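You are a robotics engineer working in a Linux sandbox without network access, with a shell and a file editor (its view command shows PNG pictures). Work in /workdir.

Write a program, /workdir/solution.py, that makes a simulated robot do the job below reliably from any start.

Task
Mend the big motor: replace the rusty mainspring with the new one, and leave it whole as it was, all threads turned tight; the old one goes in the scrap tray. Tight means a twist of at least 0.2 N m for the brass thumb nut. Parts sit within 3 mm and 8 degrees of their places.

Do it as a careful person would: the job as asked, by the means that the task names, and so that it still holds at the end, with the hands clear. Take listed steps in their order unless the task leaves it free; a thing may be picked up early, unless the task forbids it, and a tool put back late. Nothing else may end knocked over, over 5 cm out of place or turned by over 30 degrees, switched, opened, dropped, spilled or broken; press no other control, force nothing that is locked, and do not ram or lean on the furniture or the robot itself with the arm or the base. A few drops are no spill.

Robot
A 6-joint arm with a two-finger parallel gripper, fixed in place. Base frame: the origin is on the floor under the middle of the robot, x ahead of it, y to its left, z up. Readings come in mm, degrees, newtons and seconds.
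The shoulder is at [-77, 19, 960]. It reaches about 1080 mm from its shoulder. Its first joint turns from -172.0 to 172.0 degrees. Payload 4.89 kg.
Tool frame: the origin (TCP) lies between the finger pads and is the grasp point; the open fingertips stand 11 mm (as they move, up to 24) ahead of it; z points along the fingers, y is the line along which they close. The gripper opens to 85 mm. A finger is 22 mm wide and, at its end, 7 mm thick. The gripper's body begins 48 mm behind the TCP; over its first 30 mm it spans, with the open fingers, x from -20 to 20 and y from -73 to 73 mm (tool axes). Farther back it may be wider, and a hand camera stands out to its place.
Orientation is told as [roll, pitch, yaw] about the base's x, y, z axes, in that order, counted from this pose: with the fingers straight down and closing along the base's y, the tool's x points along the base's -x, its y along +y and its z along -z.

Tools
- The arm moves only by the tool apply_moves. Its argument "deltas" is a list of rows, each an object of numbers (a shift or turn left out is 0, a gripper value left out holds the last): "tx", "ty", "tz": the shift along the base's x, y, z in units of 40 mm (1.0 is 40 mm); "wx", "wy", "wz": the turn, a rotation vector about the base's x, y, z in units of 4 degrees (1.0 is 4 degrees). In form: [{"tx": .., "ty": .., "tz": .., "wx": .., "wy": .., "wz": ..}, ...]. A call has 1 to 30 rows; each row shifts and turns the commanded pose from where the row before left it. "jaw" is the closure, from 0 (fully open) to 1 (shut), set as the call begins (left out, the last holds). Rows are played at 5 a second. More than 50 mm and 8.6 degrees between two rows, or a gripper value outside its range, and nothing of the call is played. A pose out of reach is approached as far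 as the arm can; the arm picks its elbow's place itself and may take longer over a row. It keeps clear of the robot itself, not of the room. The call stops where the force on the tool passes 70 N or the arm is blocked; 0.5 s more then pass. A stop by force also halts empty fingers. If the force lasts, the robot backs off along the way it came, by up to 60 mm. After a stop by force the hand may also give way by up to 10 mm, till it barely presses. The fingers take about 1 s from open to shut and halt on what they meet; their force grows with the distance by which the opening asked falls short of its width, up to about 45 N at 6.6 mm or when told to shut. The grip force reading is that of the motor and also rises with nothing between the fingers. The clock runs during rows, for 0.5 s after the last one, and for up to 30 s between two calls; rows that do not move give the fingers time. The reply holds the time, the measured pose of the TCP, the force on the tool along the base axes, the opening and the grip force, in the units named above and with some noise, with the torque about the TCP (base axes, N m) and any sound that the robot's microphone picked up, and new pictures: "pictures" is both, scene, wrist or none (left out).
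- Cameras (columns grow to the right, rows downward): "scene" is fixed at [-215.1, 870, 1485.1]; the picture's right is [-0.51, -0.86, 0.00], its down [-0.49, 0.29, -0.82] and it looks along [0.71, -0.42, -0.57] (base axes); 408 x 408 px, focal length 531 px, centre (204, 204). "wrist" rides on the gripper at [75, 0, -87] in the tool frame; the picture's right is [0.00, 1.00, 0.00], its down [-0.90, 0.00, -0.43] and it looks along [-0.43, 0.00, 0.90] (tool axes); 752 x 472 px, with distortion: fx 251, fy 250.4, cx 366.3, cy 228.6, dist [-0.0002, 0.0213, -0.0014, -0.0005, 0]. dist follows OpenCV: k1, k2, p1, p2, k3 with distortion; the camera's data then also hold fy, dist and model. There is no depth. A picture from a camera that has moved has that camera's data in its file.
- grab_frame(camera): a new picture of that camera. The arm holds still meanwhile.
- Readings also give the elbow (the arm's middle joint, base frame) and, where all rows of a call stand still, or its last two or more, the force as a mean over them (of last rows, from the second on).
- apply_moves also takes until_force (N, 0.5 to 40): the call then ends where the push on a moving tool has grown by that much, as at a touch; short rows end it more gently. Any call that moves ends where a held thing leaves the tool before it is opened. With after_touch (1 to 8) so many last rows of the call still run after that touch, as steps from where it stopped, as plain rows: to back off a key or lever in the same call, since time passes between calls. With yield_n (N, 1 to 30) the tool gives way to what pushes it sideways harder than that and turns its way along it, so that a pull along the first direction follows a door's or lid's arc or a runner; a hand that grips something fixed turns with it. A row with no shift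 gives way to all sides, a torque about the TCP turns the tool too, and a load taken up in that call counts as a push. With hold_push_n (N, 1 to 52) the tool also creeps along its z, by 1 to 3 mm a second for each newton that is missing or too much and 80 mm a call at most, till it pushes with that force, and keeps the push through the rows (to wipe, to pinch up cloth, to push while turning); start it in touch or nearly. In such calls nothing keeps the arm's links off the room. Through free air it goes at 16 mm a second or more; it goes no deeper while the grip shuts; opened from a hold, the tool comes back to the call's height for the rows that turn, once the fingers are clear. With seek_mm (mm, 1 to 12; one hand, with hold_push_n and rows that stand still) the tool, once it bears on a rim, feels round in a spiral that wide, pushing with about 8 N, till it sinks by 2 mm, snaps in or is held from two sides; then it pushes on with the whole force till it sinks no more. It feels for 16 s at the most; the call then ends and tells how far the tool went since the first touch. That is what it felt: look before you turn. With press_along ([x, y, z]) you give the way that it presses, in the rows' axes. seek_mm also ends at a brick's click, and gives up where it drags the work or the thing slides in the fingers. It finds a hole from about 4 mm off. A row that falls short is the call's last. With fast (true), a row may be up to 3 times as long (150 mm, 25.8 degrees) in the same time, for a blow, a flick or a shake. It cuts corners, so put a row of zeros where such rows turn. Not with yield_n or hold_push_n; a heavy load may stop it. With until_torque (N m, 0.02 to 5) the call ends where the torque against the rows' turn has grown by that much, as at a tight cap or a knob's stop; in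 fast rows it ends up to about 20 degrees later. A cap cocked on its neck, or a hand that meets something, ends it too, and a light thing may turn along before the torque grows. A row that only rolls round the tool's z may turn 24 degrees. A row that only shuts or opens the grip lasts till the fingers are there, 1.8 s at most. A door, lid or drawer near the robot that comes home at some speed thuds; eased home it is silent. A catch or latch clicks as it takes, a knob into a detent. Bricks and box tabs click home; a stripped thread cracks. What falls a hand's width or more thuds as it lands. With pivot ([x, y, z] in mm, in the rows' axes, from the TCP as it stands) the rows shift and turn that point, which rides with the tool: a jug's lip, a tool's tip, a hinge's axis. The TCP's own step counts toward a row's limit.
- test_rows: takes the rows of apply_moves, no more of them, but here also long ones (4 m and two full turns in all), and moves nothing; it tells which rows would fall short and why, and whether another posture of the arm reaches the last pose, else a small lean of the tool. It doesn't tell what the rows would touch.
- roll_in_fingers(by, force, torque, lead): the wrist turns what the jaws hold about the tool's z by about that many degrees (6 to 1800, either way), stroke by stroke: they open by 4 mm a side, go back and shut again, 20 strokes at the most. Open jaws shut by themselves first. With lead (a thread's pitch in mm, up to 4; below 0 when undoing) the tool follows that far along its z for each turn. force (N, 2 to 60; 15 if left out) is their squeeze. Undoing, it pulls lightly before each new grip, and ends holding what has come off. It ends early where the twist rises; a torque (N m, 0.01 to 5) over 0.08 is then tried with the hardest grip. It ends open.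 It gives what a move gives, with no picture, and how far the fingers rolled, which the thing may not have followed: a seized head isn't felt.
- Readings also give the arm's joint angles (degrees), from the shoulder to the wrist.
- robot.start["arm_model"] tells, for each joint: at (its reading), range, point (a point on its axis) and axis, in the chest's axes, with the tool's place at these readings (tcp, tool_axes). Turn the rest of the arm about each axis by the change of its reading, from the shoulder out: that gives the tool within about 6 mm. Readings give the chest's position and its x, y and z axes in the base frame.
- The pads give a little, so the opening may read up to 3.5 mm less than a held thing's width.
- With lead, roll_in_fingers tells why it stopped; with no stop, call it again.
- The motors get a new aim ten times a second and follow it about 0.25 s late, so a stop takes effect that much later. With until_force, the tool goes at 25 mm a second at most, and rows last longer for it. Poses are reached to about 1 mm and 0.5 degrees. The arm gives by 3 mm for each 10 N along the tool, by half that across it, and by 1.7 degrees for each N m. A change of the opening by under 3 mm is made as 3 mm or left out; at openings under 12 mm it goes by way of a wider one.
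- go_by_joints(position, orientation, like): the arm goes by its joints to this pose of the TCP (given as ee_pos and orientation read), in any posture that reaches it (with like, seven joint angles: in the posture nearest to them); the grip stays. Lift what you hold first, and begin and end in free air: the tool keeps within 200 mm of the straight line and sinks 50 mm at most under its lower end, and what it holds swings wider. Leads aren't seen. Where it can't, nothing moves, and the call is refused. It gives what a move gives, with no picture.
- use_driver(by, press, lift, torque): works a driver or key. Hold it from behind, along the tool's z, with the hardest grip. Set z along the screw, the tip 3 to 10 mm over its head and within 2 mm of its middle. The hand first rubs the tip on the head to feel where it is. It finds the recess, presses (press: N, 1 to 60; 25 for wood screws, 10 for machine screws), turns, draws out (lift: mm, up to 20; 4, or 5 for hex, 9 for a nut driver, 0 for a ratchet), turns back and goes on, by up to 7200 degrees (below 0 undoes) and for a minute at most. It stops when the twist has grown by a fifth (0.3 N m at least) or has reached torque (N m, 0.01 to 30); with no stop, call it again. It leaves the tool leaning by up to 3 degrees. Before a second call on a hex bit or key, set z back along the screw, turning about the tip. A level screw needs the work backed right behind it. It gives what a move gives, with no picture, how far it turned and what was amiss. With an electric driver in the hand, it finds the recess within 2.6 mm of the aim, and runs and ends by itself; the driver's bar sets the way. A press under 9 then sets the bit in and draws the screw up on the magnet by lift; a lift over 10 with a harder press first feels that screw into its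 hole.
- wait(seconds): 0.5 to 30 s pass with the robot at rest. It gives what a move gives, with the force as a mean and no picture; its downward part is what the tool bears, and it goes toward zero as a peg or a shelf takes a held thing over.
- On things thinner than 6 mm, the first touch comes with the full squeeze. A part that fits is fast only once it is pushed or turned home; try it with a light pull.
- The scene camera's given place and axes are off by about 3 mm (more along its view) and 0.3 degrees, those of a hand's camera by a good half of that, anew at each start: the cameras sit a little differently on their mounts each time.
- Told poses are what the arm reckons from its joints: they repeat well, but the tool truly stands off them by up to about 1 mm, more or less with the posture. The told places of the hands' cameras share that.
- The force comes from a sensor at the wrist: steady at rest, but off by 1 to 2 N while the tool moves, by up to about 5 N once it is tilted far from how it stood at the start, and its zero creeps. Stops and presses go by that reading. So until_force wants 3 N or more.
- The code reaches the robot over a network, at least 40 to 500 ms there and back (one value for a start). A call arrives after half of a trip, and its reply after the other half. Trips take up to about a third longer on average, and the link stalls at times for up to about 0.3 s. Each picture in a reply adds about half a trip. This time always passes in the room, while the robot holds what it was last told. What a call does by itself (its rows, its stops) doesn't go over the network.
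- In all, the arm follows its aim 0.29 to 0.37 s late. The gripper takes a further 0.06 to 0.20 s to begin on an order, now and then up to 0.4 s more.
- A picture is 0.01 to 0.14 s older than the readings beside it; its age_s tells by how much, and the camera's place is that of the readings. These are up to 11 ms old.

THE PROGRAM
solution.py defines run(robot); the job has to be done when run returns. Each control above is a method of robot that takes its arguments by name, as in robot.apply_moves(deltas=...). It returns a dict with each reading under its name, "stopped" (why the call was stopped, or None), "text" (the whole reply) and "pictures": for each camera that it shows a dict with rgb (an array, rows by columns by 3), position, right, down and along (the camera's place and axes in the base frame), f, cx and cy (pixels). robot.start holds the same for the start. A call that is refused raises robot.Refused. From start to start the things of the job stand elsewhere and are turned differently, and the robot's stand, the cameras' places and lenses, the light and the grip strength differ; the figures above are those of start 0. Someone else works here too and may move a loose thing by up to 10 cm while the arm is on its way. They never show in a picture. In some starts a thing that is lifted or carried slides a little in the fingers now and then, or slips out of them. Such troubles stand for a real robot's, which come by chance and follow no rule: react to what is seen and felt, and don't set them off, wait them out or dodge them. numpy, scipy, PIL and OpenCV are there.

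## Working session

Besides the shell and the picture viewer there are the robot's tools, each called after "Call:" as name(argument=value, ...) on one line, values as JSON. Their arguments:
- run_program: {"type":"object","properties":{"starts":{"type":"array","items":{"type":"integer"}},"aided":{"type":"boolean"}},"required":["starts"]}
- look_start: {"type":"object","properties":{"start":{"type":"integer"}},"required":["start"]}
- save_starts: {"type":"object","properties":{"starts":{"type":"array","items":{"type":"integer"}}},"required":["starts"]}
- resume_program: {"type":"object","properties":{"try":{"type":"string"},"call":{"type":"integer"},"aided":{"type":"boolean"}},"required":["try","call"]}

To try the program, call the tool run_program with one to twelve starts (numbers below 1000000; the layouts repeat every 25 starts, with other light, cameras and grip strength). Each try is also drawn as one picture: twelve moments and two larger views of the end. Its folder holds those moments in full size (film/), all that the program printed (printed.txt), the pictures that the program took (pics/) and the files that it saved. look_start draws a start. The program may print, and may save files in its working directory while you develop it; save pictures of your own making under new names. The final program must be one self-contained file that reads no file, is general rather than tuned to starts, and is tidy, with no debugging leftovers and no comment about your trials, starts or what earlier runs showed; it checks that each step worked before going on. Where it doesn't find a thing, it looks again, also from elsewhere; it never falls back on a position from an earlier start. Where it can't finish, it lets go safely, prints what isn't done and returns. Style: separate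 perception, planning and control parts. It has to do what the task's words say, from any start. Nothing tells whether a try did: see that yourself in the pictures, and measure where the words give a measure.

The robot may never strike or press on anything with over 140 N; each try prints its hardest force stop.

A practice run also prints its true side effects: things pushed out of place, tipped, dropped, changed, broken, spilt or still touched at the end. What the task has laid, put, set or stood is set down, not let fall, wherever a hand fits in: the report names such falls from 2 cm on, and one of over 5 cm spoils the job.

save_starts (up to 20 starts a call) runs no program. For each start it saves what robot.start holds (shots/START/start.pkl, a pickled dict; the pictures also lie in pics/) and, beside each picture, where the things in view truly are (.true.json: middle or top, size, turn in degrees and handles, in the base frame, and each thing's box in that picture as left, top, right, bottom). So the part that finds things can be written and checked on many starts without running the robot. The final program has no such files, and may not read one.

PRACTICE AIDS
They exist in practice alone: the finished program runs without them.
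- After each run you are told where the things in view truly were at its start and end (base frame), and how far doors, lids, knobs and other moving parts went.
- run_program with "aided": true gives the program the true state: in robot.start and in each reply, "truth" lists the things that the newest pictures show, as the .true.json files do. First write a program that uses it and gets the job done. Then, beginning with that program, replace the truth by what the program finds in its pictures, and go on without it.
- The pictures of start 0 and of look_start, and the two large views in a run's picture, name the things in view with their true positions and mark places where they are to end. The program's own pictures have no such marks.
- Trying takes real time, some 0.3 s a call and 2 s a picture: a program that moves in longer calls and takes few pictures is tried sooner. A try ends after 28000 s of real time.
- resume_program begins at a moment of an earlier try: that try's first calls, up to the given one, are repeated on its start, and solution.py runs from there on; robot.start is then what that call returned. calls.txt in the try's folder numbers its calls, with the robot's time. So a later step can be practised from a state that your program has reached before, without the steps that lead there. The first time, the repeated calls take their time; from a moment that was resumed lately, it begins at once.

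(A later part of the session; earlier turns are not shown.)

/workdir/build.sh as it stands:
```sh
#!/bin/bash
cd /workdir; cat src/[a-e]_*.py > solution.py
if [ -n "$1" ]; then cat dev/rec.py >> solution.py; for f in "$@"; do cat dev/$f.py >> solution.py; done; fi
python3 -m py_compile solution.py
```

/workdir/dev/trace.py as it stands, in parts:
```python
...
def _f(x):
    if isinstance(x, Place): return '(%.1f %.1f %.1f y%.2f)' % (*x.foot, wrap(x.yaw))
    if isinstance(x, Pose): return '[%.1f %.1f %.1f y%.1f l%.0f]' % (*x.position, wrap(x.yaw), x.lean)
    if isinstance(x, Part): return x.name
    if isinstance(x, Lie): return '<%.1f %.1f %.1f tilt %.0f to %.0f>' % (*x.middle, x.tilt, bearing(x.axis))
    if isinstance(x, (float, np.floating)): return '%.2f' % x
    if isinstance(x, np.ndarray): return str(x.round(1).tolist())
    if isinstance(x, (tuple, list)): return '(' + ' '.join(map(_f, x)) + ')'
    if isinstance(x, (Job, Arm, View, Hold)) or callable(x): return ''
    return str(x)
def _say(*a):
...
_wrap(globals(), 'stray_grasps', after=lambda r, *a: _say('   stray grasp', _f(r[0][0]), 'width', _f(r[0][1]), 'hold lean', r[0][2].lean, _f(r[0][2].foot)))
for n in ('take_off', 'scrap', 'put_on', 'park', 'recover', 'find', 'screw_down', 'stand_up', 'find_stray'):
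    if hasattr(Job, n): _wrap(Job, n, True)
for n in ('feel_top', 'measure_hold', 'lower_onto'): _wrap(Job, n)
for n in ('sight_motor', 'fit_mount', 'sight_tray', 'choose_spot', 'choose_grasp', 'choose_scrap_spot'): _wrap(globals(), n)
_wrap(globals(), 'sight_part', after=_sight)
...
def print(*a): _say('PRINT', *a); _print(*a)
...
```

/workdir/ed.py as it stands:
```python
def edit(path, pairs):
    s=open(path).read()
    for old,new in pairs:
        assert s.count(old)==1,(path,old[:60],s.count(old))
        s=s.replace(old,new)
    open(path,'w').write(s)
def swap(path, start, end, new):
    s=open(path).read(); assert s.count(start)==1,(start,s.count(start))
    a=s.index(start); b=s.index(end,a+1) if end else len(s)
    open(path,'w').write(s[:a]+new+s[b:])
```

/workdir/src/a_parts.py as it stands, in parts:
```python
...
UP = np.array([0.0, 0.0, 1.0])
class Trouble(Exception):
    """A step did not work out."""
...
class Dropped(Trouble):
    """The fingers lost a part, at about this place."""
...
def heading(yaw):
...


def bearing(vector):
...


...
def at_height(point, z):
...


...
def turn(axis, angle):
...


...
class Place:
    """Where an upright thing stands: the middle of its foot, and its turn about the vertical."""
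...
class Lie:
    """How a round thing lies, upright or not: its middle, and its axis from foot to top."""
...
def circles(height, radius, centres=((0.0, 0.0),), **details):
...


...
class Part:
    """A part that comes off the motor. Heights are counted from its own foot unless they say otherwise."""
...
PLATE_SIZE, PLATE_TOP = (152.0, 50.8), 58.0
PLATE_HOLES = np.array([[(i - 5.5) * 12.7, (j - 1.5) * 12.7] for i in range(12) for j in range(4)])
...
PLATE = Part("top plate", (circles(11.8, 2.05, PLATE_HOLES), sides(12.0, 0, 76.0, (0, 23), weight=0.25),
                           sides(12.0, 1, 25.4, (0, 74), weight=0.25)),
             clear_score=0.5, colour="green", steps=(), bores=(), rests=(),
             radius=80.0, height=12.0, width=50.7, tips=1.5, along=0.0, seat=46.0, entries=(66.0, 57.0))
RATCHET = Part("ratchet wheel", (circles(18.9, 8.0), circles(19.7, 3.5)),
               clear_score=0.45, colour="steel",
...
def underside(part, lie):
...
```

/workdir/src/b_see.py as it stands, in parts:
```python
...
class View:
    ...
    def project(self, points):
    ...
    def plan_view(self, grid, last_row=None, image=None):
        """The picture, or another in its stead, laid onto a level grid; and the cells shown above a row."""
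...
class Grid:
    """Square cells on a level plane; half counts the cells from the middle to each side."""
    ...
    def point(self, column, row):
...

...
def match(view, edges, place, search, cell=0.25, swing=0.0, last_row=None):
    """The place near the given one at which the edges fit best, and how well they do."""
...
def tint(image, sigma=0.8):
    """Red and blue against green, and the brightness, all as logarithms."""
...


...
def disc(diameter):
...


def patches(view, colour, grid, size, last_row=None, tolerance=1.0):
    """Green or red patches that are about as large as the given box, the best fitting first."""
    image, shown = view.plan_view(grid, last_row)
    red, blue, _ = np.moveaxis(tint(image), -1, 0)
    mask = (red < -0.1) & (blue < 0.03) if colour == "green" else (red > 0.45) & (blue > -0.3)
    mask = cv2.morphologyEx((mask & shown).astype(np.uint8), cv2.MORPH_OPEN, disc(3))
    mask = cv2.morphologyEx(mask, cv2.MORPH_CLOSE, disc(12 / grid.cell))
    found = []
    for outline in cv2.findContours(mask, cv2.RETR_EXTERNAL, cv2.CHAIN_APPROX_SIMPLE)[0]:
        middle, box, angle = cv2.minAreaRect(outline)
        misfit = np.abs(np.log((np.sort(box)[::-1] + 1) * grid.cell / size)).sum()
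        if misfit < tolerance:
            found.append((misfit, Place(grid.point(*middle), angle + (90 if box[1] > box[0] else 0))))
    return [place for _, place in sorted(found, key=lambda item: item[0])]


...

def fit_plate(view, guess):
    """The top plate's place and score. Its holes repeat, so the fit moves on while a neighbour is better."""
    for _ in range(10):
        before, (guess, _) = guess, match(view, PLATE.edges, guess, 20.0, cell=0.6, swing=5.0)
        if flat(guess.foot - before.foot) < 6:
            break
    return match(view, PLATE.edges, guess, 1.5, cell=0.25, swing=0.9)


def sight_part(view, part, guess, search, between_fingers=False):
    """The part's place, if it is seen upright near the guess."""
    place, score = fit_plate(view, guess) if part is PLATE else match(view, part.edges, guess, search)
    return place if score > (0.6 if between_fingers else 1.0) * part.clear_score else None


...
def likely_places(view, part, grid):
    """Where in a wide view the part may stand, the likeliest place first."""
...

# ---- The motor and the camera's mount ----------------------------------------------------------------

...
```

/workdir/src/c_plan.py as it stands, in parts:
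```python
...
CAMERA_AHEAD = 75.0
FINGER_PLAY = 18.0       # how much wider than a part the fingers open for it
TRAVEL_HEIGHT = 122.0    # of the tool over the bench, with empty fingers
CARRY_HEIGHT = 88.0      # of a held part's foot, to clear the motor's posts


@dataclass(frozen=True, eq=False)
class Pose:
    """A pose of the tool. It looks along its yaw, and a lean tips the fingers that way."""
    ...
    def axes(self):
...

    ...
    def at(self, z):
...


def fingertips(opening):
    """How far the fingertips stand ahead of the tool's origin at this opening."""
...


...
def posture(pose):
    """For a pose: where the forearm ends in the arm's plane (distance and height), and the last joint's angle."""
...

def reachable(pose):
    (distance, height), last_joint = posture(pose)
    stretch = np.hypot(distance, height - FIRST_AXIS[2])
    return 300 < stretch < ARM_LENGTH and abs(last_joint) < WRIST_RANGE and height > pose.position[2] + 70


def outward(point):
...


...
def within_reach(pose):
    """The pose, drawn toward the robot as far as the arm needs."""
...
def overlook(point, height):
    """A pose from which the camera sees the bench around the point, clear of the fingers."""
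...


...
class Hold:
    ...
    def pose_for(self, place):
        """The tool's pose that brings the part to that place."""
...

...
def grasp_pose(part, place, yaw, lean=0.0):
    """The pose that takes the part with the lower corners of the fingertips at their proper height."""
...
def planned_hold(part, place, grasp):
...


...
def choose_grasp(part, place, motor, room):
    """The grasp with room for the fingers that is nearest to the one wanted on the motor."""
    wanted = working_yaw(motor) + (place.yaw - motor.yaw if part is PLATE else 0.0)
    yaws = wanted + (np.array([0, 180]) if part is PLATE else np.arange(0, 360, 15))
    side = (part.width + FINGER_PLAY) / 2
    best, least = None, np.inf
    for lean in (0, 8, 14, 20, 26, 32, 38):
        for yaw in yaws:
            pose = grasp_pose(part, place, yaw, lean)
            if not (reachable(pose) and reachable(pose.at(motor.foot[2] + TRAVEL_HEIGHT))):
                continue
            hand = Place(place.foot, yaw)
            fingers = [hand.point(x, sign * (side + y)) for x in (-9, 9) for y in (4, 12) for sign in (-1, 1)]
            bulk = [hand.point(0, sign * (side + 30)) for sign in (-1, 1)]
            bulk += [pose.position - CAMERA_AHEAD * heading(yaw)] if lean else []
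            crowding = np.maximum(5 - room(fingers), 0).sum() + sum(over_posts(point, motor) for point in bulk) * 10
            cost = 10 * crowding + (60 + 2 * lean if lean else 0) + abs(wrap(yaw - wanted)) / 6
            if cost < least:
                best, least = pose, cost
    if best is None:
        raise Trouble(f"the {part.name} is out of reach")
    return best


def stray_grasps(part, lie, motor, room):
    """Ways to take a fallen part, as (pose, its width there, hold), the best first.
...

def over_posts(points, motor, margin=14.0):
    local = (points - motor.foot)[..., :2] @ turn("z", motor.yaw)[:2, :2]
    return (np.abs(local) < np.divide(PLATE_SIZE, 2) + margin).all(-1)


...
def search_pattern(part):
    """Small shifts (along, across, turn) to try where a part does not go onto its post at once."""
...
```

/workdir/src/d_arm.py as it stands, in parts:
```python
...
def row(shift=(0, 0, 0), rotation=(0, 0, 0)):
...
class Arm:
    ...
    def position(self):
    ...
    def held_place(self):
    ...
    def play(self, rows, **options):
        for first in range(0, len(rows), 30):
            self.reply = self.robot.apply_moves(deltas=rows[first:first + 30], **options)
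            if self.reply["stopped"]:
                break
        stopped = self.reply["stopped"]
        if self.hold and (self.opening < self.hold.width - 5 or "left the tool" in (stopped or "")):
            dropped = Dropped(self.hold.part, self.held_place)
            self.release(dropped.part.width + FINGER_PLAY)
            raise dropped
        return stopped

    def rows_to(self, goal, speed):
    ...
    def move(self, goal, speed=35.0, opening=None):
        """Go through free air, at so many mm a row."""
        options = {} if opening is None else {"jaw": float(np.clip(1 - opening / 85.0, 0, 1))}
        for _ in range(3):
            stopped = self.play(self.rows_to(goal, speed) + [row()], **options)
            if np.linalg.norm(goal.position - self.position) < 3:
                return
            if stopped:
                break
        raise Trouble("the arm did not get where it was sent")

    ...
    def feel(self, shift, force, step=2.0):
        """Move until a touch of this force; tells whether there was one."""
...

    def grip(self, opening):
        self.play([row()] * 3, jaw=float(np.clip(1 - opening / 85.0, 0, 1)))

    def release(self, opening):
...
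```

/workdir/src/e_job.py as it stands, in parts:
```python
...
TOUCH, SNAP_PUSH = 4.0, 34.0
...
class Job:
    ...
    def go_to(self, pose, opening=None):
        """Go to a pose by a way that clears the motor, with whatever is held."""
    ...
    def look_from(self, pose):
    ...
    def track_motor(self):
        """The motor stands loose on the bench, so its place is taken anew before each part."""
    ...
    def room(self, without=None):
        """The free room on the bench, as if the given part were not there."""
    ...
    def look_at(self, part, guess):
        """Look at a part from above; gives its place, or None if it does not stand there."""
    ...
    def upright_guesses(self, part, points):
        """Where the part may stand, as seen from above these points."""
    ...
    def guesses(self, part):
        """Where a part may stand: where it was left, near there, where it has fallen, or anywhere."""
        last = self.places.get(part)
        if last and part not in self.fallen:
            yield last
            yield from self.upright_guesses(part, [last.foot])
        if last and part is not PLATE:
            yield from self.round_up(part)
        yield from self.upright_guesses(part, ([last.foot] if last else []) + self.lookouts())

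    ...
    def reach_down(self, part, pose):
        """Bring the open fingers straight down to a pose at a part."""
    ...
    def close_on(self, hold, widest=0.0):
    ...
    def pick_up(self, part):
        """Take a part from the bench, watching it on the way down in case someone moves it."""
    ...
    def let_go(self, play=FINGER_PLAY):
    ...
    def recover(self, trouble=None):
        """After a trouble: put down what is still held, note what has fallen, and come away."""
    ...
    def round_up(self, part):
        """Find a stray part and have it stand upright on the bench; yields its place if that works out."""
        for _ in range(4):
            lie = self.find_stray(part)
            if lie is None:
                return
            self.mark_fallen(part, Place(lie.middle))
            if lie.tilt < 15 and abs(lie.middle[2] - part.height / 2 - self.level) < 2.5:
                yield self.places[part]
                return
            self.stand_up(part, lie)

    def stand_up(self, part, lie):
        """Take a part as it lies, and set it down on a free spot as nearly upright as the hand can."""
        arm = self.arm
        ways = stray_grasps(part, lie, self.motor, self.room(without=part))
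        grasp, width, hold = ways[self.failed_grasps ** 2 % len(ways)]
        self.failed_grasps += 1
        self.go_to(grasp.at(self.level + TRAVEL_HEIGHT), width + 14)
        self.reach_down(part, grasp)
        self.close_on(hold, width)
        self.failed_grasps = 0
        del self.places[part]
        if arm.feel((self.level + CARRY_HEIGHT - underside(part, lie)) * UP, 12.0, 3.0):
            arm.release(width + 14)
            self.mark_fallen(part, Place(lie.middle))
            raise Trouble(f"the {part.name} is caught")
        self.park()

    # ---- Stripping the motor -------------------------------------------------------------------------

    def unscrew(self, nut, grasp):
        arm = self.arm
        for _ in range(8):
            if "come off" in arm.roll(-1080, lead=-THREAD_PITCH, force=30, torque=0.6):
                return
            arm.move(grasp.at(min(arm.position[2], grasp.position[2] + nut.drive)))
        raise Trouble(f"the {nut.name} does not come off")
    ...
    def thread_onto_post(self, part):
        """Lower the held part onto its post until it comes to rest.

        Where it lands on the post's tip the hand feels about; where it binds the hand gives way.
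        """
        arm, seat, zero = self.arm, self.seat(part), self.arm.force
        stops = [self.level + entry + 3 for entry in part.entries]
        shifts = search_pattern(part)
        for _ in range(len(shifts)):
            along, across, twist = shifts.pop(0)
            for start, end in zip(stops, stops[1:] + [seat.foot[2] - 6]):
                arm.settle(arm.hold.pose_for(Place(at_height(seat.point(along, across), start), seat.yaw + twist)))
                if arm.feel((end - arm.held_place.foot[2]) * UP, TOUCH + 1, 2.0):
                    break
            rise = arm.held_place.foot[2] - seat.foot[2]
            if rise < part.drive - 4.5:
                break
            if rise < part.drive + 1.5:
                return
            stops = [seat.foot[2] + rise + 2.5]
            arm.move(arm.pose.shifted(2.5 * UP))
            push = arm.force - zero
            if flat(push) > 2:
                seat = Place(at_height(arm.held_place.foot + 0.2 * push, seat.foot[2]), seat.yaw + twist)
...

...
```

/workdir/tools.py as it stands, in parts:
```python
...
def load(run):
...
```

View /workdir/pics/a.png

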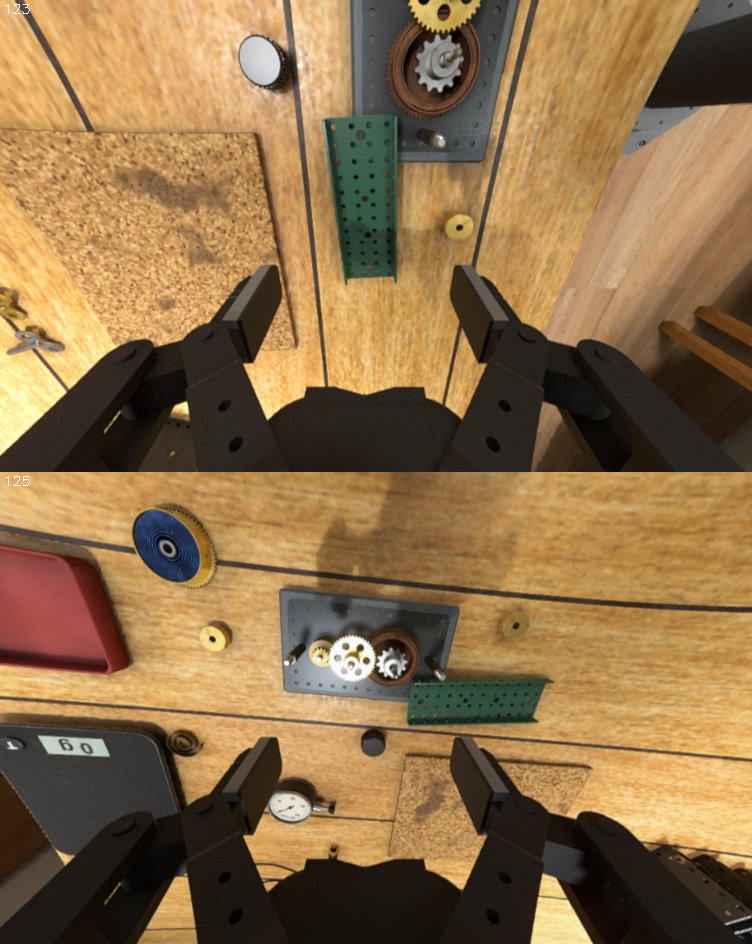

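```bash
cd /workdir && awk '$1>=245 && $1<=275' runs/023_start51/trace.txt | cut -c1-170; python3 t7.py 023_start51 253 260 wheel; echo; awk '/> put_on \( top plate/{on=1} on' runs/023_start48/trace.txt | cut -c1-170 | head -14; echo;  awk '/> put_on \( winding knob/{on=1} on' runs/023_start45/trace.txt | cut -c1-170 | head -24; grep -n "5.00 2.00) True" runs/023_start45/trace.txt | cut -c1-140
```

```text
 249   930s     feel ([-0.0, -0.0, -54.9] 5.00 2.00) True [549.8, 715.2, 825.4] foot (549.8 714.8 777.4 y-45.40) w 14.0
 256   944s     feel ([-0.0, -0.0, -10.0] 4.00 1.00) True [549.2, 716.3, 838.1]  w 4.8
 257   945s     ! stopped in row 3: the held thing left the tool; the commanded pose is now the measured one
 257   945s PRINT the arm did not get where it was sent; trying again
 257   945s > recover ( the arm did not get where it was sent)
 258   946s > put_on ( train wheel)
 258   946s > take_off ( train wheel)
 260   949s   motor (540.5 724.4 761.0 y-45.23)
 264   960s     feel ([-0.0, -0.0, -10.0] 4.00 1.00) True [549.6, 715.4, 838.2]  w 9.5
 265   962s   feel_top ( train wheel) -> 0.30
 269   974s     feel ([0.0, 0.0, 71.5] 12.00 3.00) False [549.0, 715.6, 897.2] foot (548.9 715.7 849.2 y-44.90) w 14.0
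 269   974s > park ()
 269   974s   choose_spot ( (540.5 724.4 761.0 y-45.23)  ) -> (653.2 610.8 761.0 y-45.23)
 272   982s     feel ([-0.0, -0.0, -37.0] 4.00 4.00) False [652.9, 611.1, 816.9] foot (652.7 611.3 768.9 y-45.40) w 14.0
 273   985s     feel ([-0.0, -0.0, -18.0] 4.00 1.00) True [652.7, 610.9, 809.7] foot (652.5 611.1 761.7 y-45.40) w 14.0
 273   985s   lower_onto ( (653.2 610.8 761.0 y-45.23)) -> 0.71
 275   989s > find ( train wheel)
253 apply {'deltas': 2, 'jaw': 0.8941176470588236} 936.5 [549.3, 716.1, 882.6] [0.1, -0.1, 135.1] w 10.0 [-0.3, 0.4, -0.1] 
254 apply {'deltas': 3, 'jaw': 0.8941176470588236} 937.9 [549.3, 716.0, 882.6] [0.1, -0.1, 135.1] w 10.0 [-0.2, 0.2, -0.2] 
255 apply {'deltas': 10, 'until_force': 4.0} 940.8 [549.1, 716.2, 842.8] [0.1, -0.1, 135.1] w 10.0 [-0.4, 0.4, 0.7] 
256 apply {'deltas': 11, 'until_force': 4.0} 943.6 [549.2, 716.3, 838.1] [0.0, -0.1, 135.1] w 4.8 [-0.4, 0.4, 1.0] stopped in row 10: the force on the tool
257 apply {'deltas': 5} 944.8 [549.4, 715.5, 872.4] [-0.3, 0.2, 134.6] w 10.0 [-0.7, 0.6, 0.0] stopped in row 3: the held thing left th
258 apply {'deltas': 2} 946.1 [549.1, 715.2, 882.7] [-0.2, 0.2, 134.6] w 10.0 [-0.4, 0.7, -0.8] 
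259 apply {'deltas': 5, 'jaw': 0.0} 947.9 [512.1, 753.0, 901.0] [0.1, 0.2, 134.6] w 85.2 [-0.1, -0.2, -0.1] 
260 apply {'deltas': 1, 'pictures': 'wrist'} 949.0 [512.3, 752.9, 901.1] [0.1, 0.2, 134.6] w 85.2 [-0.1, 0.1, -0.2]  ratchet w [470.0, 654.0, 770.0] t0 y-46.0 brass tra [550.0, 716.0, 795.0] t0 y-46.0

 339  1151s > put_on ( top plate)
 341  1153s   motor (611.3 582.7 759.9 y-45.07)
 341  1153s > find ( top plate)
 343  1159s    sight top plate score 0.84 moved [-0.3, 0.3, 0.0] yaw -0.01 TRUE d=[-0.4, 0.3, 0.1] tilt 0 yaw -45.0
 343  1159s   choose_grasp (top plate (414.4 753.7 759.9 y-45.20) (611.3 582.7 759.9 y-45.07) ) -> [414.4 753.7 781.3 y134.8 l0]
 350  1174s    sight top plate score 0.81 moved [-0.1, -0.3, 0.0] yaw 0.03 TRUE d=[-0.3, 0.6, 0.1] tilt 0 yaw -45.0
 352  1180s    sight top plate score 0.79 moved [0.2, 0.3, 0.0] yaw -0.01 TRUE d=[-0.5, 0.3, 0.1] tilt 0 yaw -45.0
 354  1187s    sight top plate score 0.74 moved [-0.6, 0.6, 0.0] yaw 0.08 TRUE d=[-0.2, 0.1, 0.8] tilt 0 yaw -45.0
 354  1187s   measure_hold () -> 0.80
 358  1199s    sight top plate score 0.15 NONE TRUE d=[-0.3, 0.7, -4.8] tilt 1 yaw -45.0
 358  1199s   measure_hold () -> 0.00
 363  1209s     feel ([-0.0, -0.0, -8.5] 5.00 2.00) False [612.8, 582.0, 841.4] foot (612.3 582.6 819.9 y-45.12) w 50.7
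 365  1212s     feel ([-0.0, -0.0, -20.6] 5.00 2.00) True [612.2, 582.3, 833.3] foot (611.5 582.9 811.8 y-45.12) w 50.7
 367  1215s     feel ([-0.0, -0.0, -14.5] 5.00 2.00) True [612.3, 582.5, 832.7] foot (611.6 583.2 811.2 y-45.12) w 50.7

 496  1603s > put_on ( winding knob)
 498  1605s   motor (575.8 617.7 759.9 y-45.61)
 498  1605s > find ( winding knob)
 500  1610s    sight winding knob score 0.78 moved [-0.0, -0.1, 0.0] yaw 0.00 TRUE d=[-0.9, 0.5, -0.5] tilt 0 yaw -45.0
 500  1610s   choose_grasp (winding knob (449.9 688.5 759.9 y-45.21) (575.8 617.7 759.9 y-45.61) ) -> [449.9 688.5 785.6 y164.4 l0]
 507  1622s    sight winding knob score 0.78 moved [-0.2, 0.3, 0.0] yaw 0.00 TRUE d=[-0.7, 0.3, -0.5] tilt 0 yaw -45.0
 513  1629s    sight winding knob score 0.80 moved [0.4, 0.3, 0.0] yaw 0.00 TRUE d=[-1.1, 0.0, -0.5] tilt 0 yaw -45.0
 515  1632s    sight winding knob score 0.75 moved [1.2, -0.3, 0.0] yaw 0.00 TRUE d=[-1.1, 1.1, -0.5] tilt 0 yaw -45.0
 515  1632s   measure_hold () -> 1.24
 519  1639s    sight winding knob score 0.64 moved [-0.1, -0.0, 0.0] yaw 0.00 TRUE d=[-0.7, 1.2, -0.2] tilt 0 yaw -75.0
 519  1639s   measure_hold () -> 0.09
 524  1646s     feel ([-0.0, -0.0, -22.9] 5.00 2.00) True [558.2, 635.6, 849.0] foot (558.9 634.6 823.3 y-45.30) w 30.0
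 526  1652s     ! heard: snap
 526  1652s     feel ([-0.0, -0.0, -16.0] 34.00 1.00) False [558.5, 635.6, 847.7] foot (559.3 634.7 822.0 y-45.30) w 30.0
 541  1673s     feel ([-0.0, -0.0, -10.0] 4.00 1.00) True [559.5, 634.2, 864.8]  w 9.6
 542  1674s   feel_top ( winding knob) -> 0.20
 542  1674s PRINT The motor is mended.
 542  1674s > recover ()
143: 266   922s     feel ([-0.0, -0.0, -68.9] 5.00 2.00) True [559.8, 634.9, 801.9] foot (560.1 634.4 777.2 y-45.20) w 50.8
144: 272   929s     feel ([-0.0, -0.0, -10.4] 5.00 2.00) True [558.7, 635.3, 801.8] foot (559.1 634.9 777.1 y-45.20) w 50.5
145: 278   936s     feel ([-0.0, -0.0, -9.8] 5.00 2.00) True [559.5, 634.9, 801.8] foot (559.9 634.6 777.1 y-45.20) w 50.5
146: 284   943s     feel ([-0.0, -0.0, -9.9] 5.00 2.00) True [558.8, 634.9, 801.8] foot (559.1 634.5 777.1 y-45.20) w 50.5
147: 288   948s     feel ([-0.0, -0.0, -9.9] 5.00 2.00) True [559.4, 635.6, 801.9] foot (559.8 635.0 777.2 y-45.20) w 50.5
148: 294   955s     feel ([-0.0, -0.0, -9.7] 5.00 2.00) True [559.1, 635.6, 801.7] foot (559.4 635.1 777.0 y-45.30) w 50.5
162: 330  1017s     feel ([-0.0, -0.0, -55.4] 5.00 2.00) True [585.4, 609.3, 824.0] foot (585.6 608.7 776.0 y-45.30) w 13.9
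176: 355  1064s     feel ([-0.0, -0.0, -50.8] 5.00 2.00) True [559.8, 634.9, 825.4] foot (559.8 634.7 793.9 y-45.30) w 15.8
191: 386  1132s     feel ([-0.0, -0.0, -20.3] 5.00 2.00) True [576.5, 617.9, 827.5] foot (576.7 617.7 806.0 y-45.23) w 50.8
205: 415  1181s     feel ([-0.0, -0.0, -18.6] 5.00 2.00) True [620.3, 573.1, 848.9] foot (620.9 572.2 823.8 y-45.50) w 24.4
224: 463  1406s     feel ([-0.0, -0.0, -17.5] 5.00 2.00) True [531.3, 663.1, 848.6] foot (531.6 663.0 823.5 y-45.40) w 24.8
243: 524  1646s     feel ([-0.0, -0.0, -22.9] 5.00 2.00) True [558.2, 635.6, 849.0] foot (558.9 634.6 823.3 y-45.30) w 30.0
```

```bash
cd /workdir && cp -r src src_023 && cat > /tmp/e4.py <<'EOF'
import sys; sys.path.insert(0,'/workdir')
from ed import *
edit('src/d_arm.py',[
('''            dropped = Dropped(self.hold.part, self.held_place)
            self.release(dropped.part.width + FINGER_PLAY)
            raise dropped
        return stopped
''','''            dropped = Dropped(self.hold.part, self.held_place)
            self.release(dropped.part.width + FINGER_PLAY)
            raise dropped
        return stopped
'''),
('''            if stopped:
                break
        raise Trouble("the arm did not get where it was sent")''','''            if stopped and "left the tool" not in stopped:
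                break
        raise Trouble("the arm did not get where it was sent")'''),
('''    def grip(self, opening):''','''    def swing_down(self, length, start, lean):
        """Lower the fingertips along an arc of this radius, from an angle over the bench behind them to near
        level ahead, while the hand comes to this lean."""
        pose, angles = self.pose, np.radians(np.linspace(start, 176, 21))
        arc = length * (np.outer(-np.cos(angles), heading(pose.yaw)) + np.outer(np.sin(angles), UP))
        tip = (pose.lean - lean) / 20 * heading(pose.yaw + 90)
        pads = (fingertips(self.opening) - 5) * self.axes[:, 2]
        self.play([row(step, tip) for step in np.diff(arc, axis=0)], pivot=pads.tolist(), until_force=30)

    def grip(self, opening):'''),
])
edit('src/a_parts.py',[
('''RATCHET = Part(''','''UPTURNED_PLATE = replace(PLATE, edges=(circles(1.0, 2.05, PLATE_HOLES), PLATE.edges[2]))
RATCHET = Part('''),
])
edit('src/b_see.py',[
('''def patches(view, colour, grid, size, last_row=None, tolerance=1.0):
    """Green or red patches that are about as large as the given box, the best fitting first."""
    image, shown = view.plan_view(grid, last_row)
    red, blue, _ = np.moveaxis(tint(image), -1, 0)
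    mask = (red < -0.1) & (blue < 0.03) if colour == "green" else (red > 0.45) & (blue > -0.3)
    mask = cv2.morphologyEx((mask & shown).astype(np.uint8), cv2.MORPH_OPEN, disc(3))
    mask = cv2.morphologyEx(mask, cv2.MORPH_CLOSE, disc(12 / grid.cell))
    found = []
    for outline in cv2.findContours(mask, cv2.RETR_EXTERNAL, cv2.CHAIN_APPROX_SIMPLE)[0]:
        middle, box, angle = cv2.minAreaRect(outline)
''','''def borders(view, colour, grid, last_row=None):
    """The borders of the green or the red patches, in cells of the grid."""
    image, shown = view.plan_view(grid, last_row)
    red, blue, _ = np.moveaxis(tint(image), -1, 0)
    mask = (red < -0.1) & (blue < 0.03) if colour == "green" else (red > 0.45) & (blue > -0.3)
    mask = cv2.morphologyEx((mask & shown).astype(np.uint8), cv2.MORPH_OPEN, disc(3))
    mask = cv2.morphologyEx(mask, cv2.MORPH_CLOSE, disc(12 / grid.cell))
    return cv2.findContours(mask, cv2.RETR_EXTERNAL, cv2.CHAIN_APPROX_SIMPLE)[0]


def patches(view, colour, grid, size, last_row=None, tolerance=1.0):
    """Green or red patches that are about as large as the given box, the best fitting first."""
    found = []
    for border in borders(view, colour, grid, last_row):
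        middle, box, angle = cv2.minAreaRect(border)
'''),
('''def fit_plate(view, guess):''','''def fit_plate(view, edges, guess):'''),
('''match(view, PLATE.edges, guess, 20.0, cell=0.6, swing=5.0)''','''match(view, edges, guess, 20.0, cell=0.6, swing=5.0)'''),
('''    return match(view, PLATE.edges, guess, 1.5, cell=0.25, swing=0.9)''','''    return match(view, edges, guess, 1.5, cell=0.25, swing=0.9)'''),
('''fit_plate(view, guess) if part is PLATE else match(view, part.edges, guess, search)''',
 '''match(view, part.edges, guess, search) if part.steps else fit_plate(view, part.edges, guess)'''),
('''# ---- The motor and the camera's mount''','''def sight_fallen_plate(views, guess):
    """The top plate's middle, and its axis along its length, from its green outline in several views."""
    corners = np.array(np.meshgrid(*[(-0.5, 0.5)] * 3)).reshape(3, -1).T * (*PLATE_SIZE, PLATE.height)
    fan = np.array([heading(yaw)[:2] for yaw in range(0, 360, 15)]).T
    grid, reaches = Grid(guess.point(up=PLATE.height), 150, 1.0), []
    for view in views:
        found = borders(view, "green", grid)
        if not found:
            return None
        reaches.append((view.project(grid.point(*max(found, key=cv2.contourArea)[:, 0].T)) @ fan).max(0))

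    def misses(state):
        points = state[:3] + corners @ turn("xyz", state[3:]).T
        return np.concatenate([(view.project(points) @ fan).max(0) - reach for view, reach in zip(views, reaches)])

    fits = [least_squares(misses, np.r_[grid.middle, roll, 0, guess.yaw], loss="soft_l1") for roll in (-50, 0, 50)]
    best = min(fits, key=lambda fit: fit.cost)
    return Lie(best.x[:3], turn("xyz", best.x[3:])[:, 0]) if np.median(np.abs(best.fun)) < 3 else None


# ---- The motor and the camera's mount'''),
])
edit('src/c_plan.py',[
('''            fingers = [hand.point(x, sign * (side + y)) for x in (-9, 9) for y in (4, 12) for sign in (-1, 1)]''',
 '''            fingers = [hand.point(x, sign * (side + y)) for x in (-9, 9) for y in (3, 9) for sign in (-1, 1)]'''),
('''            crowding = np.maximum(5 - room(fingers), 0).sum() + sum(over''','''            crowding = np.maximum(3 - room(fingers), 0).sum() + sum(over'''),
('''def over_posts(points''','''def fallen_plate_grasps(lie, motor, room):
    """Ways to take the top plate across its width as it lies, as (pose, width, hold), the best first."""
    ways = []
    lowest = at_height(lie.middle, lie.middle[2] - PLATE.height / 2 - PLATE_SIZE[0] / 2 * abs(lie.axis[2]))
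    for along in (0, 30, -30, 60, -60):
        under = lie.middle + along * lie.axis - PLATE.height / 2 * UP
        place = Place(at_height(under, max(under[2], motor.foot[2] + 1)), bearing(lie.axis))
        pose = choose_grasp(PLATE, place, motor, room)
        hold = planned_hold(PLATE, Place(lowest, place.yaw), pose)
        sides_over_posts = over_posts(np.array([place.point(0, side) for side in (-45, 45)]), motor, 0).sum()
        ways.append((abs(along) + 100 * sides_over_posts, pose, PLATE.width, hold))
    return [way[1:] for way in sorted(ways, key=lambda way: way[0])]


def turning_over(place, motor):
    """How to turn the upturned top plate end over end on its spot.

    Gives the grasp near one end, and the pose in which the plate hangs just past plumb over where that end lay.
    """
    for lean in (25, 15, 5):
        for yaw in (place.yaw, place.yaw + 180):
            end = Place(place.foot - PLATE_SIZE[0] / 2 * heading(yaw), yaw)
            grasp = grasp_pose(PLATE, Place(end.point(PLATE_SIZE[0] - HANGING_LENGTH)), yaw, lean)
            raised = Pose(end.point(0, 0, HANGING_LENGTH + 35), yaw, lean - HANGING_ANGLE)
            camera = grasp.position - (CAMERA_AHEAD + lean) * heading(yaw)
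            if reachable(grasp) and reachable(raised) and not over_posts(camera, motor, 25):
                return grasp, raised
    raise Trouble("there is no room to turn the top plate over")


def over_posts(points'''),
('''CARRY_HEIGHT = 88.0      # of a held part's foot, to clear the motor's posts
''','''CARRY_HEIGHT = 88.0      # of a held part's foot, to clear the motor's posts
HANGING_LENGTH, HANGING_ANGLE = 138.0, 95.0      # of the top plate, as it is turned over
'''),
])
edit('src/e_job.py',[
('''        if last and part not in self.fallen:
            yield last
            yield from self.upright_guesses(part, [last.foot])
        if last and part is not PLATE:
            yield from self.round_up(part)
''','''        if last and (part is PLATE or part not in self.fallen):
            yield last
            yield from self.upright_guesses(part, [last.foot])
        if last:
            yield from self.round_up_plate() if part is PLATE else self.round_up(part)
'''),
('''            self.stand_up(part, lie)

    def stand_up(self, part, lie):
        """Take a part as it lies, and set it down on a free spot as nearly upright as the hand can."""
        arm = self.arm
        ways = stray_grasps(part, lie, self.motor, self.room(without=part))
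        grasp, width, hold = ways[self.failed_grasps ** 2 % len(ways)]
''','''            self.set_right(part, lie, stray_grasps(part, lie, self.motor, self.room(without=part)))

    def round_up_plate(self):
        """Lay the top plate flat on a free spot, and turn it over if need be; yields its place after each."""
        for guess in self.upright_guesses(PLATE, [self.places[PLATE].foot]):
            hand = Place(guess.foot, outward(guess.foot))
            points = [hand.point(*offset) for offset in ((0, 130), (-40, 40), (40, -40), (0, -130))]
            lie = sight_fallen_plate([self.look_from(overlook(point, 170)) for point in points], guess)
            if lie:
                self.set_right(PLATE, lie, fallen_plate_grasps(lie, self.motor, self.room(without=PLATE)))
                yield self.places[PLATE]
                upturned = self.look_at(UPTURNED_PLATE, self.places[PLATE])
                if upturned:
                    self.turn_over(upturned)
                    yield upturned
                return

    def set_right(self, part, lie, ways):
        """Take a part as it lies, and set it down on a free spot as nearly upright as the hand can."""
        arm = self.arm
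        grasp, width, hold = ways[self.failed_grasps * (1 + len(ways) // 25) % len(ways)]
'''),
('''        if arm.feel((self.level + CARRY_HEIGHT - underside(part, lie)) * UP, 12.0, 3.0):''',
 '''        if arm.feel((CARRY_HEIGHT + self.level - min(arm.held_place.foot[2], lie.middle[2])) * UP, 12.0, 3.0):'''),
('''    # ---- Stripping the motor''','''    def turn_over(self, place):
        """Stand the upturned top plate on one end and lower the other, so that it pivots in the fingers."""
        arm = self.arm
        grasp, raised = turning_over(place, self.motor)
        self.go_to(grasp.at(self.level + TRAVEL_HEIGHT), PLATE.width + FINGER_PLAY)
        self.reach_down(PLATE, grasp)
        self.close_on(planned_hold(PLATE, place, grasp))
        arm.move(grasp.at(raised.position[2]), 15.0)
        arm.move(raised)
        if not arm.feel(-50 * UP, 2 * TOUCH):
            raise Trouble("the top plate's end did not meet the bench")
        arm.swing_down(HANGING_LENGTH, HANGING_ANGLE, lean=0.0)
        arm.feel(-20 * UP, 2 * TOUCH, 1.0)
        self.let_go()

    # ---- Stripping the motor'''),
('''        shifts = search_pattern(part)
''','''        shifts = search_pattern(part)
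        leeway = min((part.entries[-1] - part.seat - part.drive) / 2, 6.0)
'''),
('''            if rise < part.drive + 1.5:''','''            if rise < part.drive + leeway:'''),
])
edit('dev/trace.py',[("'stand_up', 'find_stray'","'set_right', 'turn_over', 'find_stray'"),
("if isinstance(x, (Job, Arm, View, Hold)) or callable(x): return ''","if isinstance(x, (Job, Arm, View, Hold)) or callable(x): return ''"),
("    if isinstance(x, (tuple, list)): return '(' + ' '.join(map(_f, x)) + ')'","    if isinstance(x, (tuple, list)): return '(' + ' '.join(map(_f, x[:6])) + ')' if len(x) < 20 else '..'"),
("'choose_grasp', 'choose_scrap_spot')","'choose_grasp', 'choose_scrap_spot', 'sight_fallen_plate', 'turning_over')")])
EOF
python3 /tmp/e4.py; awk 'length>120' src/*.py; cat > t21.py <<'EOF'
from tools import *
d=load('023_start44')
for idx in ((121,125,127),(121,125,129),(125,127,129,131)):
    vs=[view(d,i) for i in idx]
    g=likely_places(vs[0],PLATE,Grid(np.array([480,700,760.6]),280,0.8))
    import time; t=time.time()
    lie=sight_fallen_plate(vs,g[0]); print(idx,lie and (lie.middle.round(1),bearing(lie.axis),np.degrees(np.arcsin(lie.axis[2]))),time.time()-t)
print([x for x in d['log'][123][2]['truth'] if 'plate' in x['name']])
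# can it be turned over on the spots where it is parked?
import re
for f in sorted(glob.glob('runs/01[78]_start*/trace.txt')+glob.glob('runs/023*/trace.txt')):
    t=open(f).read(); m=re.search(r'take_off \( top plate.*?choose_spot \( \((\S+) (\S+) (\S+) y(\S+)\).*?-> \((\S+) (\S+) (\S+) y(\S+)\)',t,re.S)
    if not m: continue
    a=list(map(float,m.groups())); motor=Place(np.array(a[:3]),a[3]); p=Place(np.array(a[4:7]),a[7])
    try: g,r=turning_over(p,motor); s='yaw %d lean %d'%(g.yaw,g.lean)
    except Trouble: s='NO'
    print(f.split('/')[1][4:],((p.foot-motor.foot)[:2]@turn('z',motor.yaw)[:2,:2]).round(),s,end=' | ')
EOF
python3 t21.py
```

```text
(121, 125, 127) (array([493.1, 712. , 745.5]), 125.1897854802139, np.float64(-26.658492337860068)) 0.13091826438903809
(121, 125, 129) (array([483.5, 705.4, 765. ]), 138.26605622055712, np.float64(-7.702181384256424)) 0.11011528968811035
(125, 127, 129, 131) (array([493. , 716.3, 742.7]), 125.35381913417669, np.float64(-26.12971235224905)) 0.1486973762512207
[{'name': 'green top plate', 'centre': [480.0, 703.0, 774.0], 'size': [152.0, 51.0, 12.0], 'yaw': -41.0, 'tilt': 174, 'foot_top_z': [760.0, 789.0]}]
start1 [-180. -110.] NO | start10 [-260.  -40.] yaw -45 lean 25 | start12 [ 150. -110.] yaw -44 lean 25 | start13 [-260.  -30.] NO | start14 [-220.   70.] yaw -45 lean 25 | start15 [-120. -110.] yaw -45 lean 25 | start5 [ 90. 130.] NO | start6 [-260.  -20.] yaw -45 lean 25 | start7 [-230. -110.] yaw -45 lean 25 | start8 [-260.  -60.] yaw -45 lean 5 | start17 [-260.  -20.] yaw -45 lean 25 | start18 [-280.  -20.] NO | start19 [-220.   30.] yaw -44 lean 25 | start20 [-260.  -20.] NO | start21 [-260.  -20.] yaw -44 lean 25 | start22 [-250.  -80.] yaw -45 lean 25 | start23 [-260.  -20.] yaw -44 lean 25 | start24 [-220.   30.]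 yaw -45 lean 25 | start25 [-140. -110.] yaw -45 lean 25 | start27 [ 160. -100.] yaw -45 lean 25 | start34 [-270.  -90.] NO | start36 [-270.  -70.] NO | start40 [-100. -110.] yaw -45 lean 25 | start41 [-260.  -40.] NO | start42 [-260.   -0.] yaw -44 lean 25 | start43 [-130. -110.] yaw -44 lean 25 | start44 [-220.   30.] yaw -44 lean 25 | start45 [-260.  -40.] NO | start46 [-260.  -20.] yaw -45 lean 25 | start47 [-300.  -60.] NO | start48 [-260.  -20.] yaw -45 lean 25 | start49 [-220.   30.] yaw -44 lean 25 | start50 [-240. -100.] NO | start51 [-120. -110.] yaw -45 lean 25 | 
```

```bash
cd /workdir && cat > t22.py <<'EOF'
from tools import *
import re
for f in sorted(glob.glob('runs/017_start*/trace.txt'))[:8]:
    t=open(f).read(); m=re.search(r'take_off \( top plate.*?choose_spot \( \((\S+) (\S+) (\S+) y(\S+)\).*?-> \((\S+) (\S+) (\S+) y(\S+)\)',t,re.S)
    a=list(map(float,m.groups())); motor=Place(np.array(a[:3]),a[3]); place=Place(np.array(a[4:7]),a[7])
    for yaw in (place.yaw, place.yaw + 180):
        lean=25
        end = Place(place.foot - PLATE_SIZE[0] / 2 * heading(yaw), yaw)
        grasp = grasp_pose(PLATE, Place(end.point(PLATE_SIZE[0] - HANGING_LENGTH)), yaw, lean)
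        raised = Pose(end.point(0, 0, HANGING_LENGTH + 35), yaw, lean - HANGING_ANGLE)
        camera = grasp.position - (CAMERA_AHEAD + lean) * heading(yaw)
        o=[]
        for p in (grasp,raised):
            (dd,h),j=posture(p); o.append('st %d dh %d j %d'%(np.hypot(dd,h-960),h-p.position[2],j))
        print(f.split('/')[1][4:],int(yaw),o,over_posts(camera,motor,25))
EOF
python3 t22.py
```

```text
start1 -44 ['st 802 dh 239 j 118', 'st 660 dh 59 j 104'] False
start1 135 ['st 653 dh 216 j -86', 'st 832 dh 159 j -35'] False
start10 -45 ['st 781 dh 236 j 114', 'st 664 dh 83 j 89'] False
start10 134 ['st 660 dh 220 j -91', 'st 806 dh 152 j -41'] True
start12 -44 ['st 657 dh 222 j 94', 'st 681 dh 151 j 42'] False
start12 135 ['st 650 dh 236 j -113', 'st 655 dh 96 j -81'] False
start13 -45 ['st 847 dh 240 j 120', 'st 701 dh 49 j 110'] False
start13 134 ['st 691 dh 214 j -83', 'st 877 dh 160 j -34'] True
start14 -45 ['st 791 dh 231 j 106', 'st 721 dh 112 j 71'] False
start14 134 ['st 712 dh 225 j -98', 'st 805 dh 138 j -53'] False
start15 -45 ['st 718 dh 232 j 108', 'st 642 dh 115 j 69'] False
start15 134 ['st 632 dh 226 j -99', 'st 735 dh 141 j -51'] False
start5 -45 ['st 809 dh 225 j 98', 'st 796 dh 135 j 55'] False
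start5 134 ['st 778 dh 230 j -105', 'st 811 dh 112 j -71'] False
start6 -45 ['st 799 dh 236 j 113', 'st 684 dh 83 j 89'] False
start6 134 ['st 680 dh 220 j -91', 'st 822 dh 152 j -42'] True
```

```bash
cd /workdir && cat > /tmp/e5.py <<'EOF'
import sys; sys.path.insert(0,'/workdir')
from ed import *
swap('src/c_plan.py','''    for lean in (25, 15, 5):
        for yaw in (place.yaw, place.yaw + 180):''','''    raise Trouble("there is no room to turn''','''    ends = [Place(place.foot - PLATE_SIZE[0] / 2 * heading(yaw), yaw) for yaw in (place.yaw, place.yaw + 180)]
    for lean in (25, 15):
        for near, far in ((0, 0), (1, 1), (0, 1), (1, 0)):
            grasp = grasp_pose(PLATE, Place(ends[near].point(PLATE_SIZE[0] - HANGING_LENGTH)), ends[near].yaw, lean)
            raised = Pose(ends[far].point(up=HANGING_LENGTH + 35), ends[far].yaw, lean - HANGING_ANGLE)
            camera = grasp.position - (CAMERA_AHEAD + lean) * heading(grasp.yaw)
            if reachable(grasp) and reachable(raised, wrist_rise=30.0) and not over_posts(camera, motor):
                return grasp, raised
''')
edit('src/c_plan.py',[
('''def reachable(pose):
''','''def reachable(pose, wrist_rise=70.0):
    """Whether the arm takes this pose with its wrist so far above the tool."""
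'''),
("height > pose.position[2] + 70","height > pose.position[2] + wrist_rise"),
])
edit('src/e_job.py',[
('''        arm.move(grasp.at(raised.position[2]), 15.0)
        arm.move(raised)
''','''        arm.move(within_reach(grasp.at(raised.position[2])), 15.0)
        arm.move(within_reach(replace(raised, lean=0.0)), 25.0)
        arm.move(raised, 25.0)
'''),
])
EOF
python3 /tmp/e5.py; awk 'length>120' src/*.py; python3 t21.py | tail -1
cat > dev/plate.py <<'EOF'

# practice only: let the top plate fall several times, to exercise its recovery
def _plate_steps(self):
    rng = np.random.default_rng(int(self.arm.robot.start['pictures']['wrist']['rgb'].sum()) % 100000)
    def toss(part):
        arm = self.arm
        self.track_motor(); self.pick_up(PLATE)
        u, v = rng.uniform(50, 130) * rng.choice([-1, -1, 1]), rng.uniform(10, 55) * rng.choice([-1, 1])
        pose = arm.hold.pose_for(Place(self.motor.point(u, v, CARRY_HEIGHT), self.motor.yaw))
        if not reachable(pose): pose = arm.hold.pose_for(Place(self.motor.point(u, v, CARRY_HEIGHT), self.motor.yaw + 180))
        self.go_to(within_reach(pose))
        dropped = Dropped(PLATE, arm.held_place)
        arm.release(PLATE.width + FINGER_PLAY)
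        _say('CHAOS drop u %.0f v %.0f' % (u, v))
        self.recover(dropped)
    return _steps(self)[:5] + [('toss', toss, PLATE), ('find', self.take_off, PLATE)] * 5
_steps = Job.steps
Job.steps = _plate_steps
EOF
./build.sh trace plate && python3 -c "import solution"
```

```text
start1 [-180. -110.] yaw -44 lean 25 | start10 [-260.  -40.] yaw -45 lean 25 | start12 [ 150. -110.] yaw -44 lean 25 | start13 [-260.  -30.] yaw 134 lean 25 | start14 [-220.   70.] yaw -45 lean 25 | start15 [-120. -110.] yaw -45 lean 25 | start5 [ 90. 130.] yaw 134 lean 25 | start6 [-260.  -20.] yaw -45 lean 25 | start7 [-230. -110.] yaw -45 lean 25 | start8 [-260.  -60.] yaw 134 lean 25 | start17 [-260.  -20.] yaw -45 lean 25 | start18 [-280.  -20.] yaw 134 lean 25 | start19 [-220.   30.] yaw -44 lean 25 | start20 [-260.  -20.] yaw 134 lean 25 | start21 [-260.  -20.] yaw -44 lean 25 | start22 [-250.  -80.] yaw -45 lean 25 | start23 [-260.  -20.] yaw -44 lean 25 | start24 [-220.   30.] yaw -45 lean 25 | start25 [-140. -110.] yaw -45 lean 25 | start27 [ 160. -100.] yaw -45 lean 25 | start34 [-270.  -90.] yaw 134 lean 25 | start36 [-270.  -70.] yaw 135 lean 25 | start40 [-100. -110.] yaw -45 lean 25 | start41 [-260.  -40.] yaw 134 lean 25 | start42 [-260.   -0.] yaw -44 lean 25 | start43 [-130. -110.] yaw -44 lean 25 | start44 [-220.   30.] yaw -44 lean 25 | start45 [-260.  -40.] yaw 134 lean 25 | start46 [-260.  -20.] yaw -45 lean 25 | start47 [-300.  -60.] yaw -45 lean 25 | start48 [-260.  -20.] yaw -45 lean 25 | start49 [-220.   30.] yaw -44 lean 25 | start50 [-240. -100.] yaw 134 lean 25 | start51 [-120. -110.] yaw -45 lean 25 | 
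```

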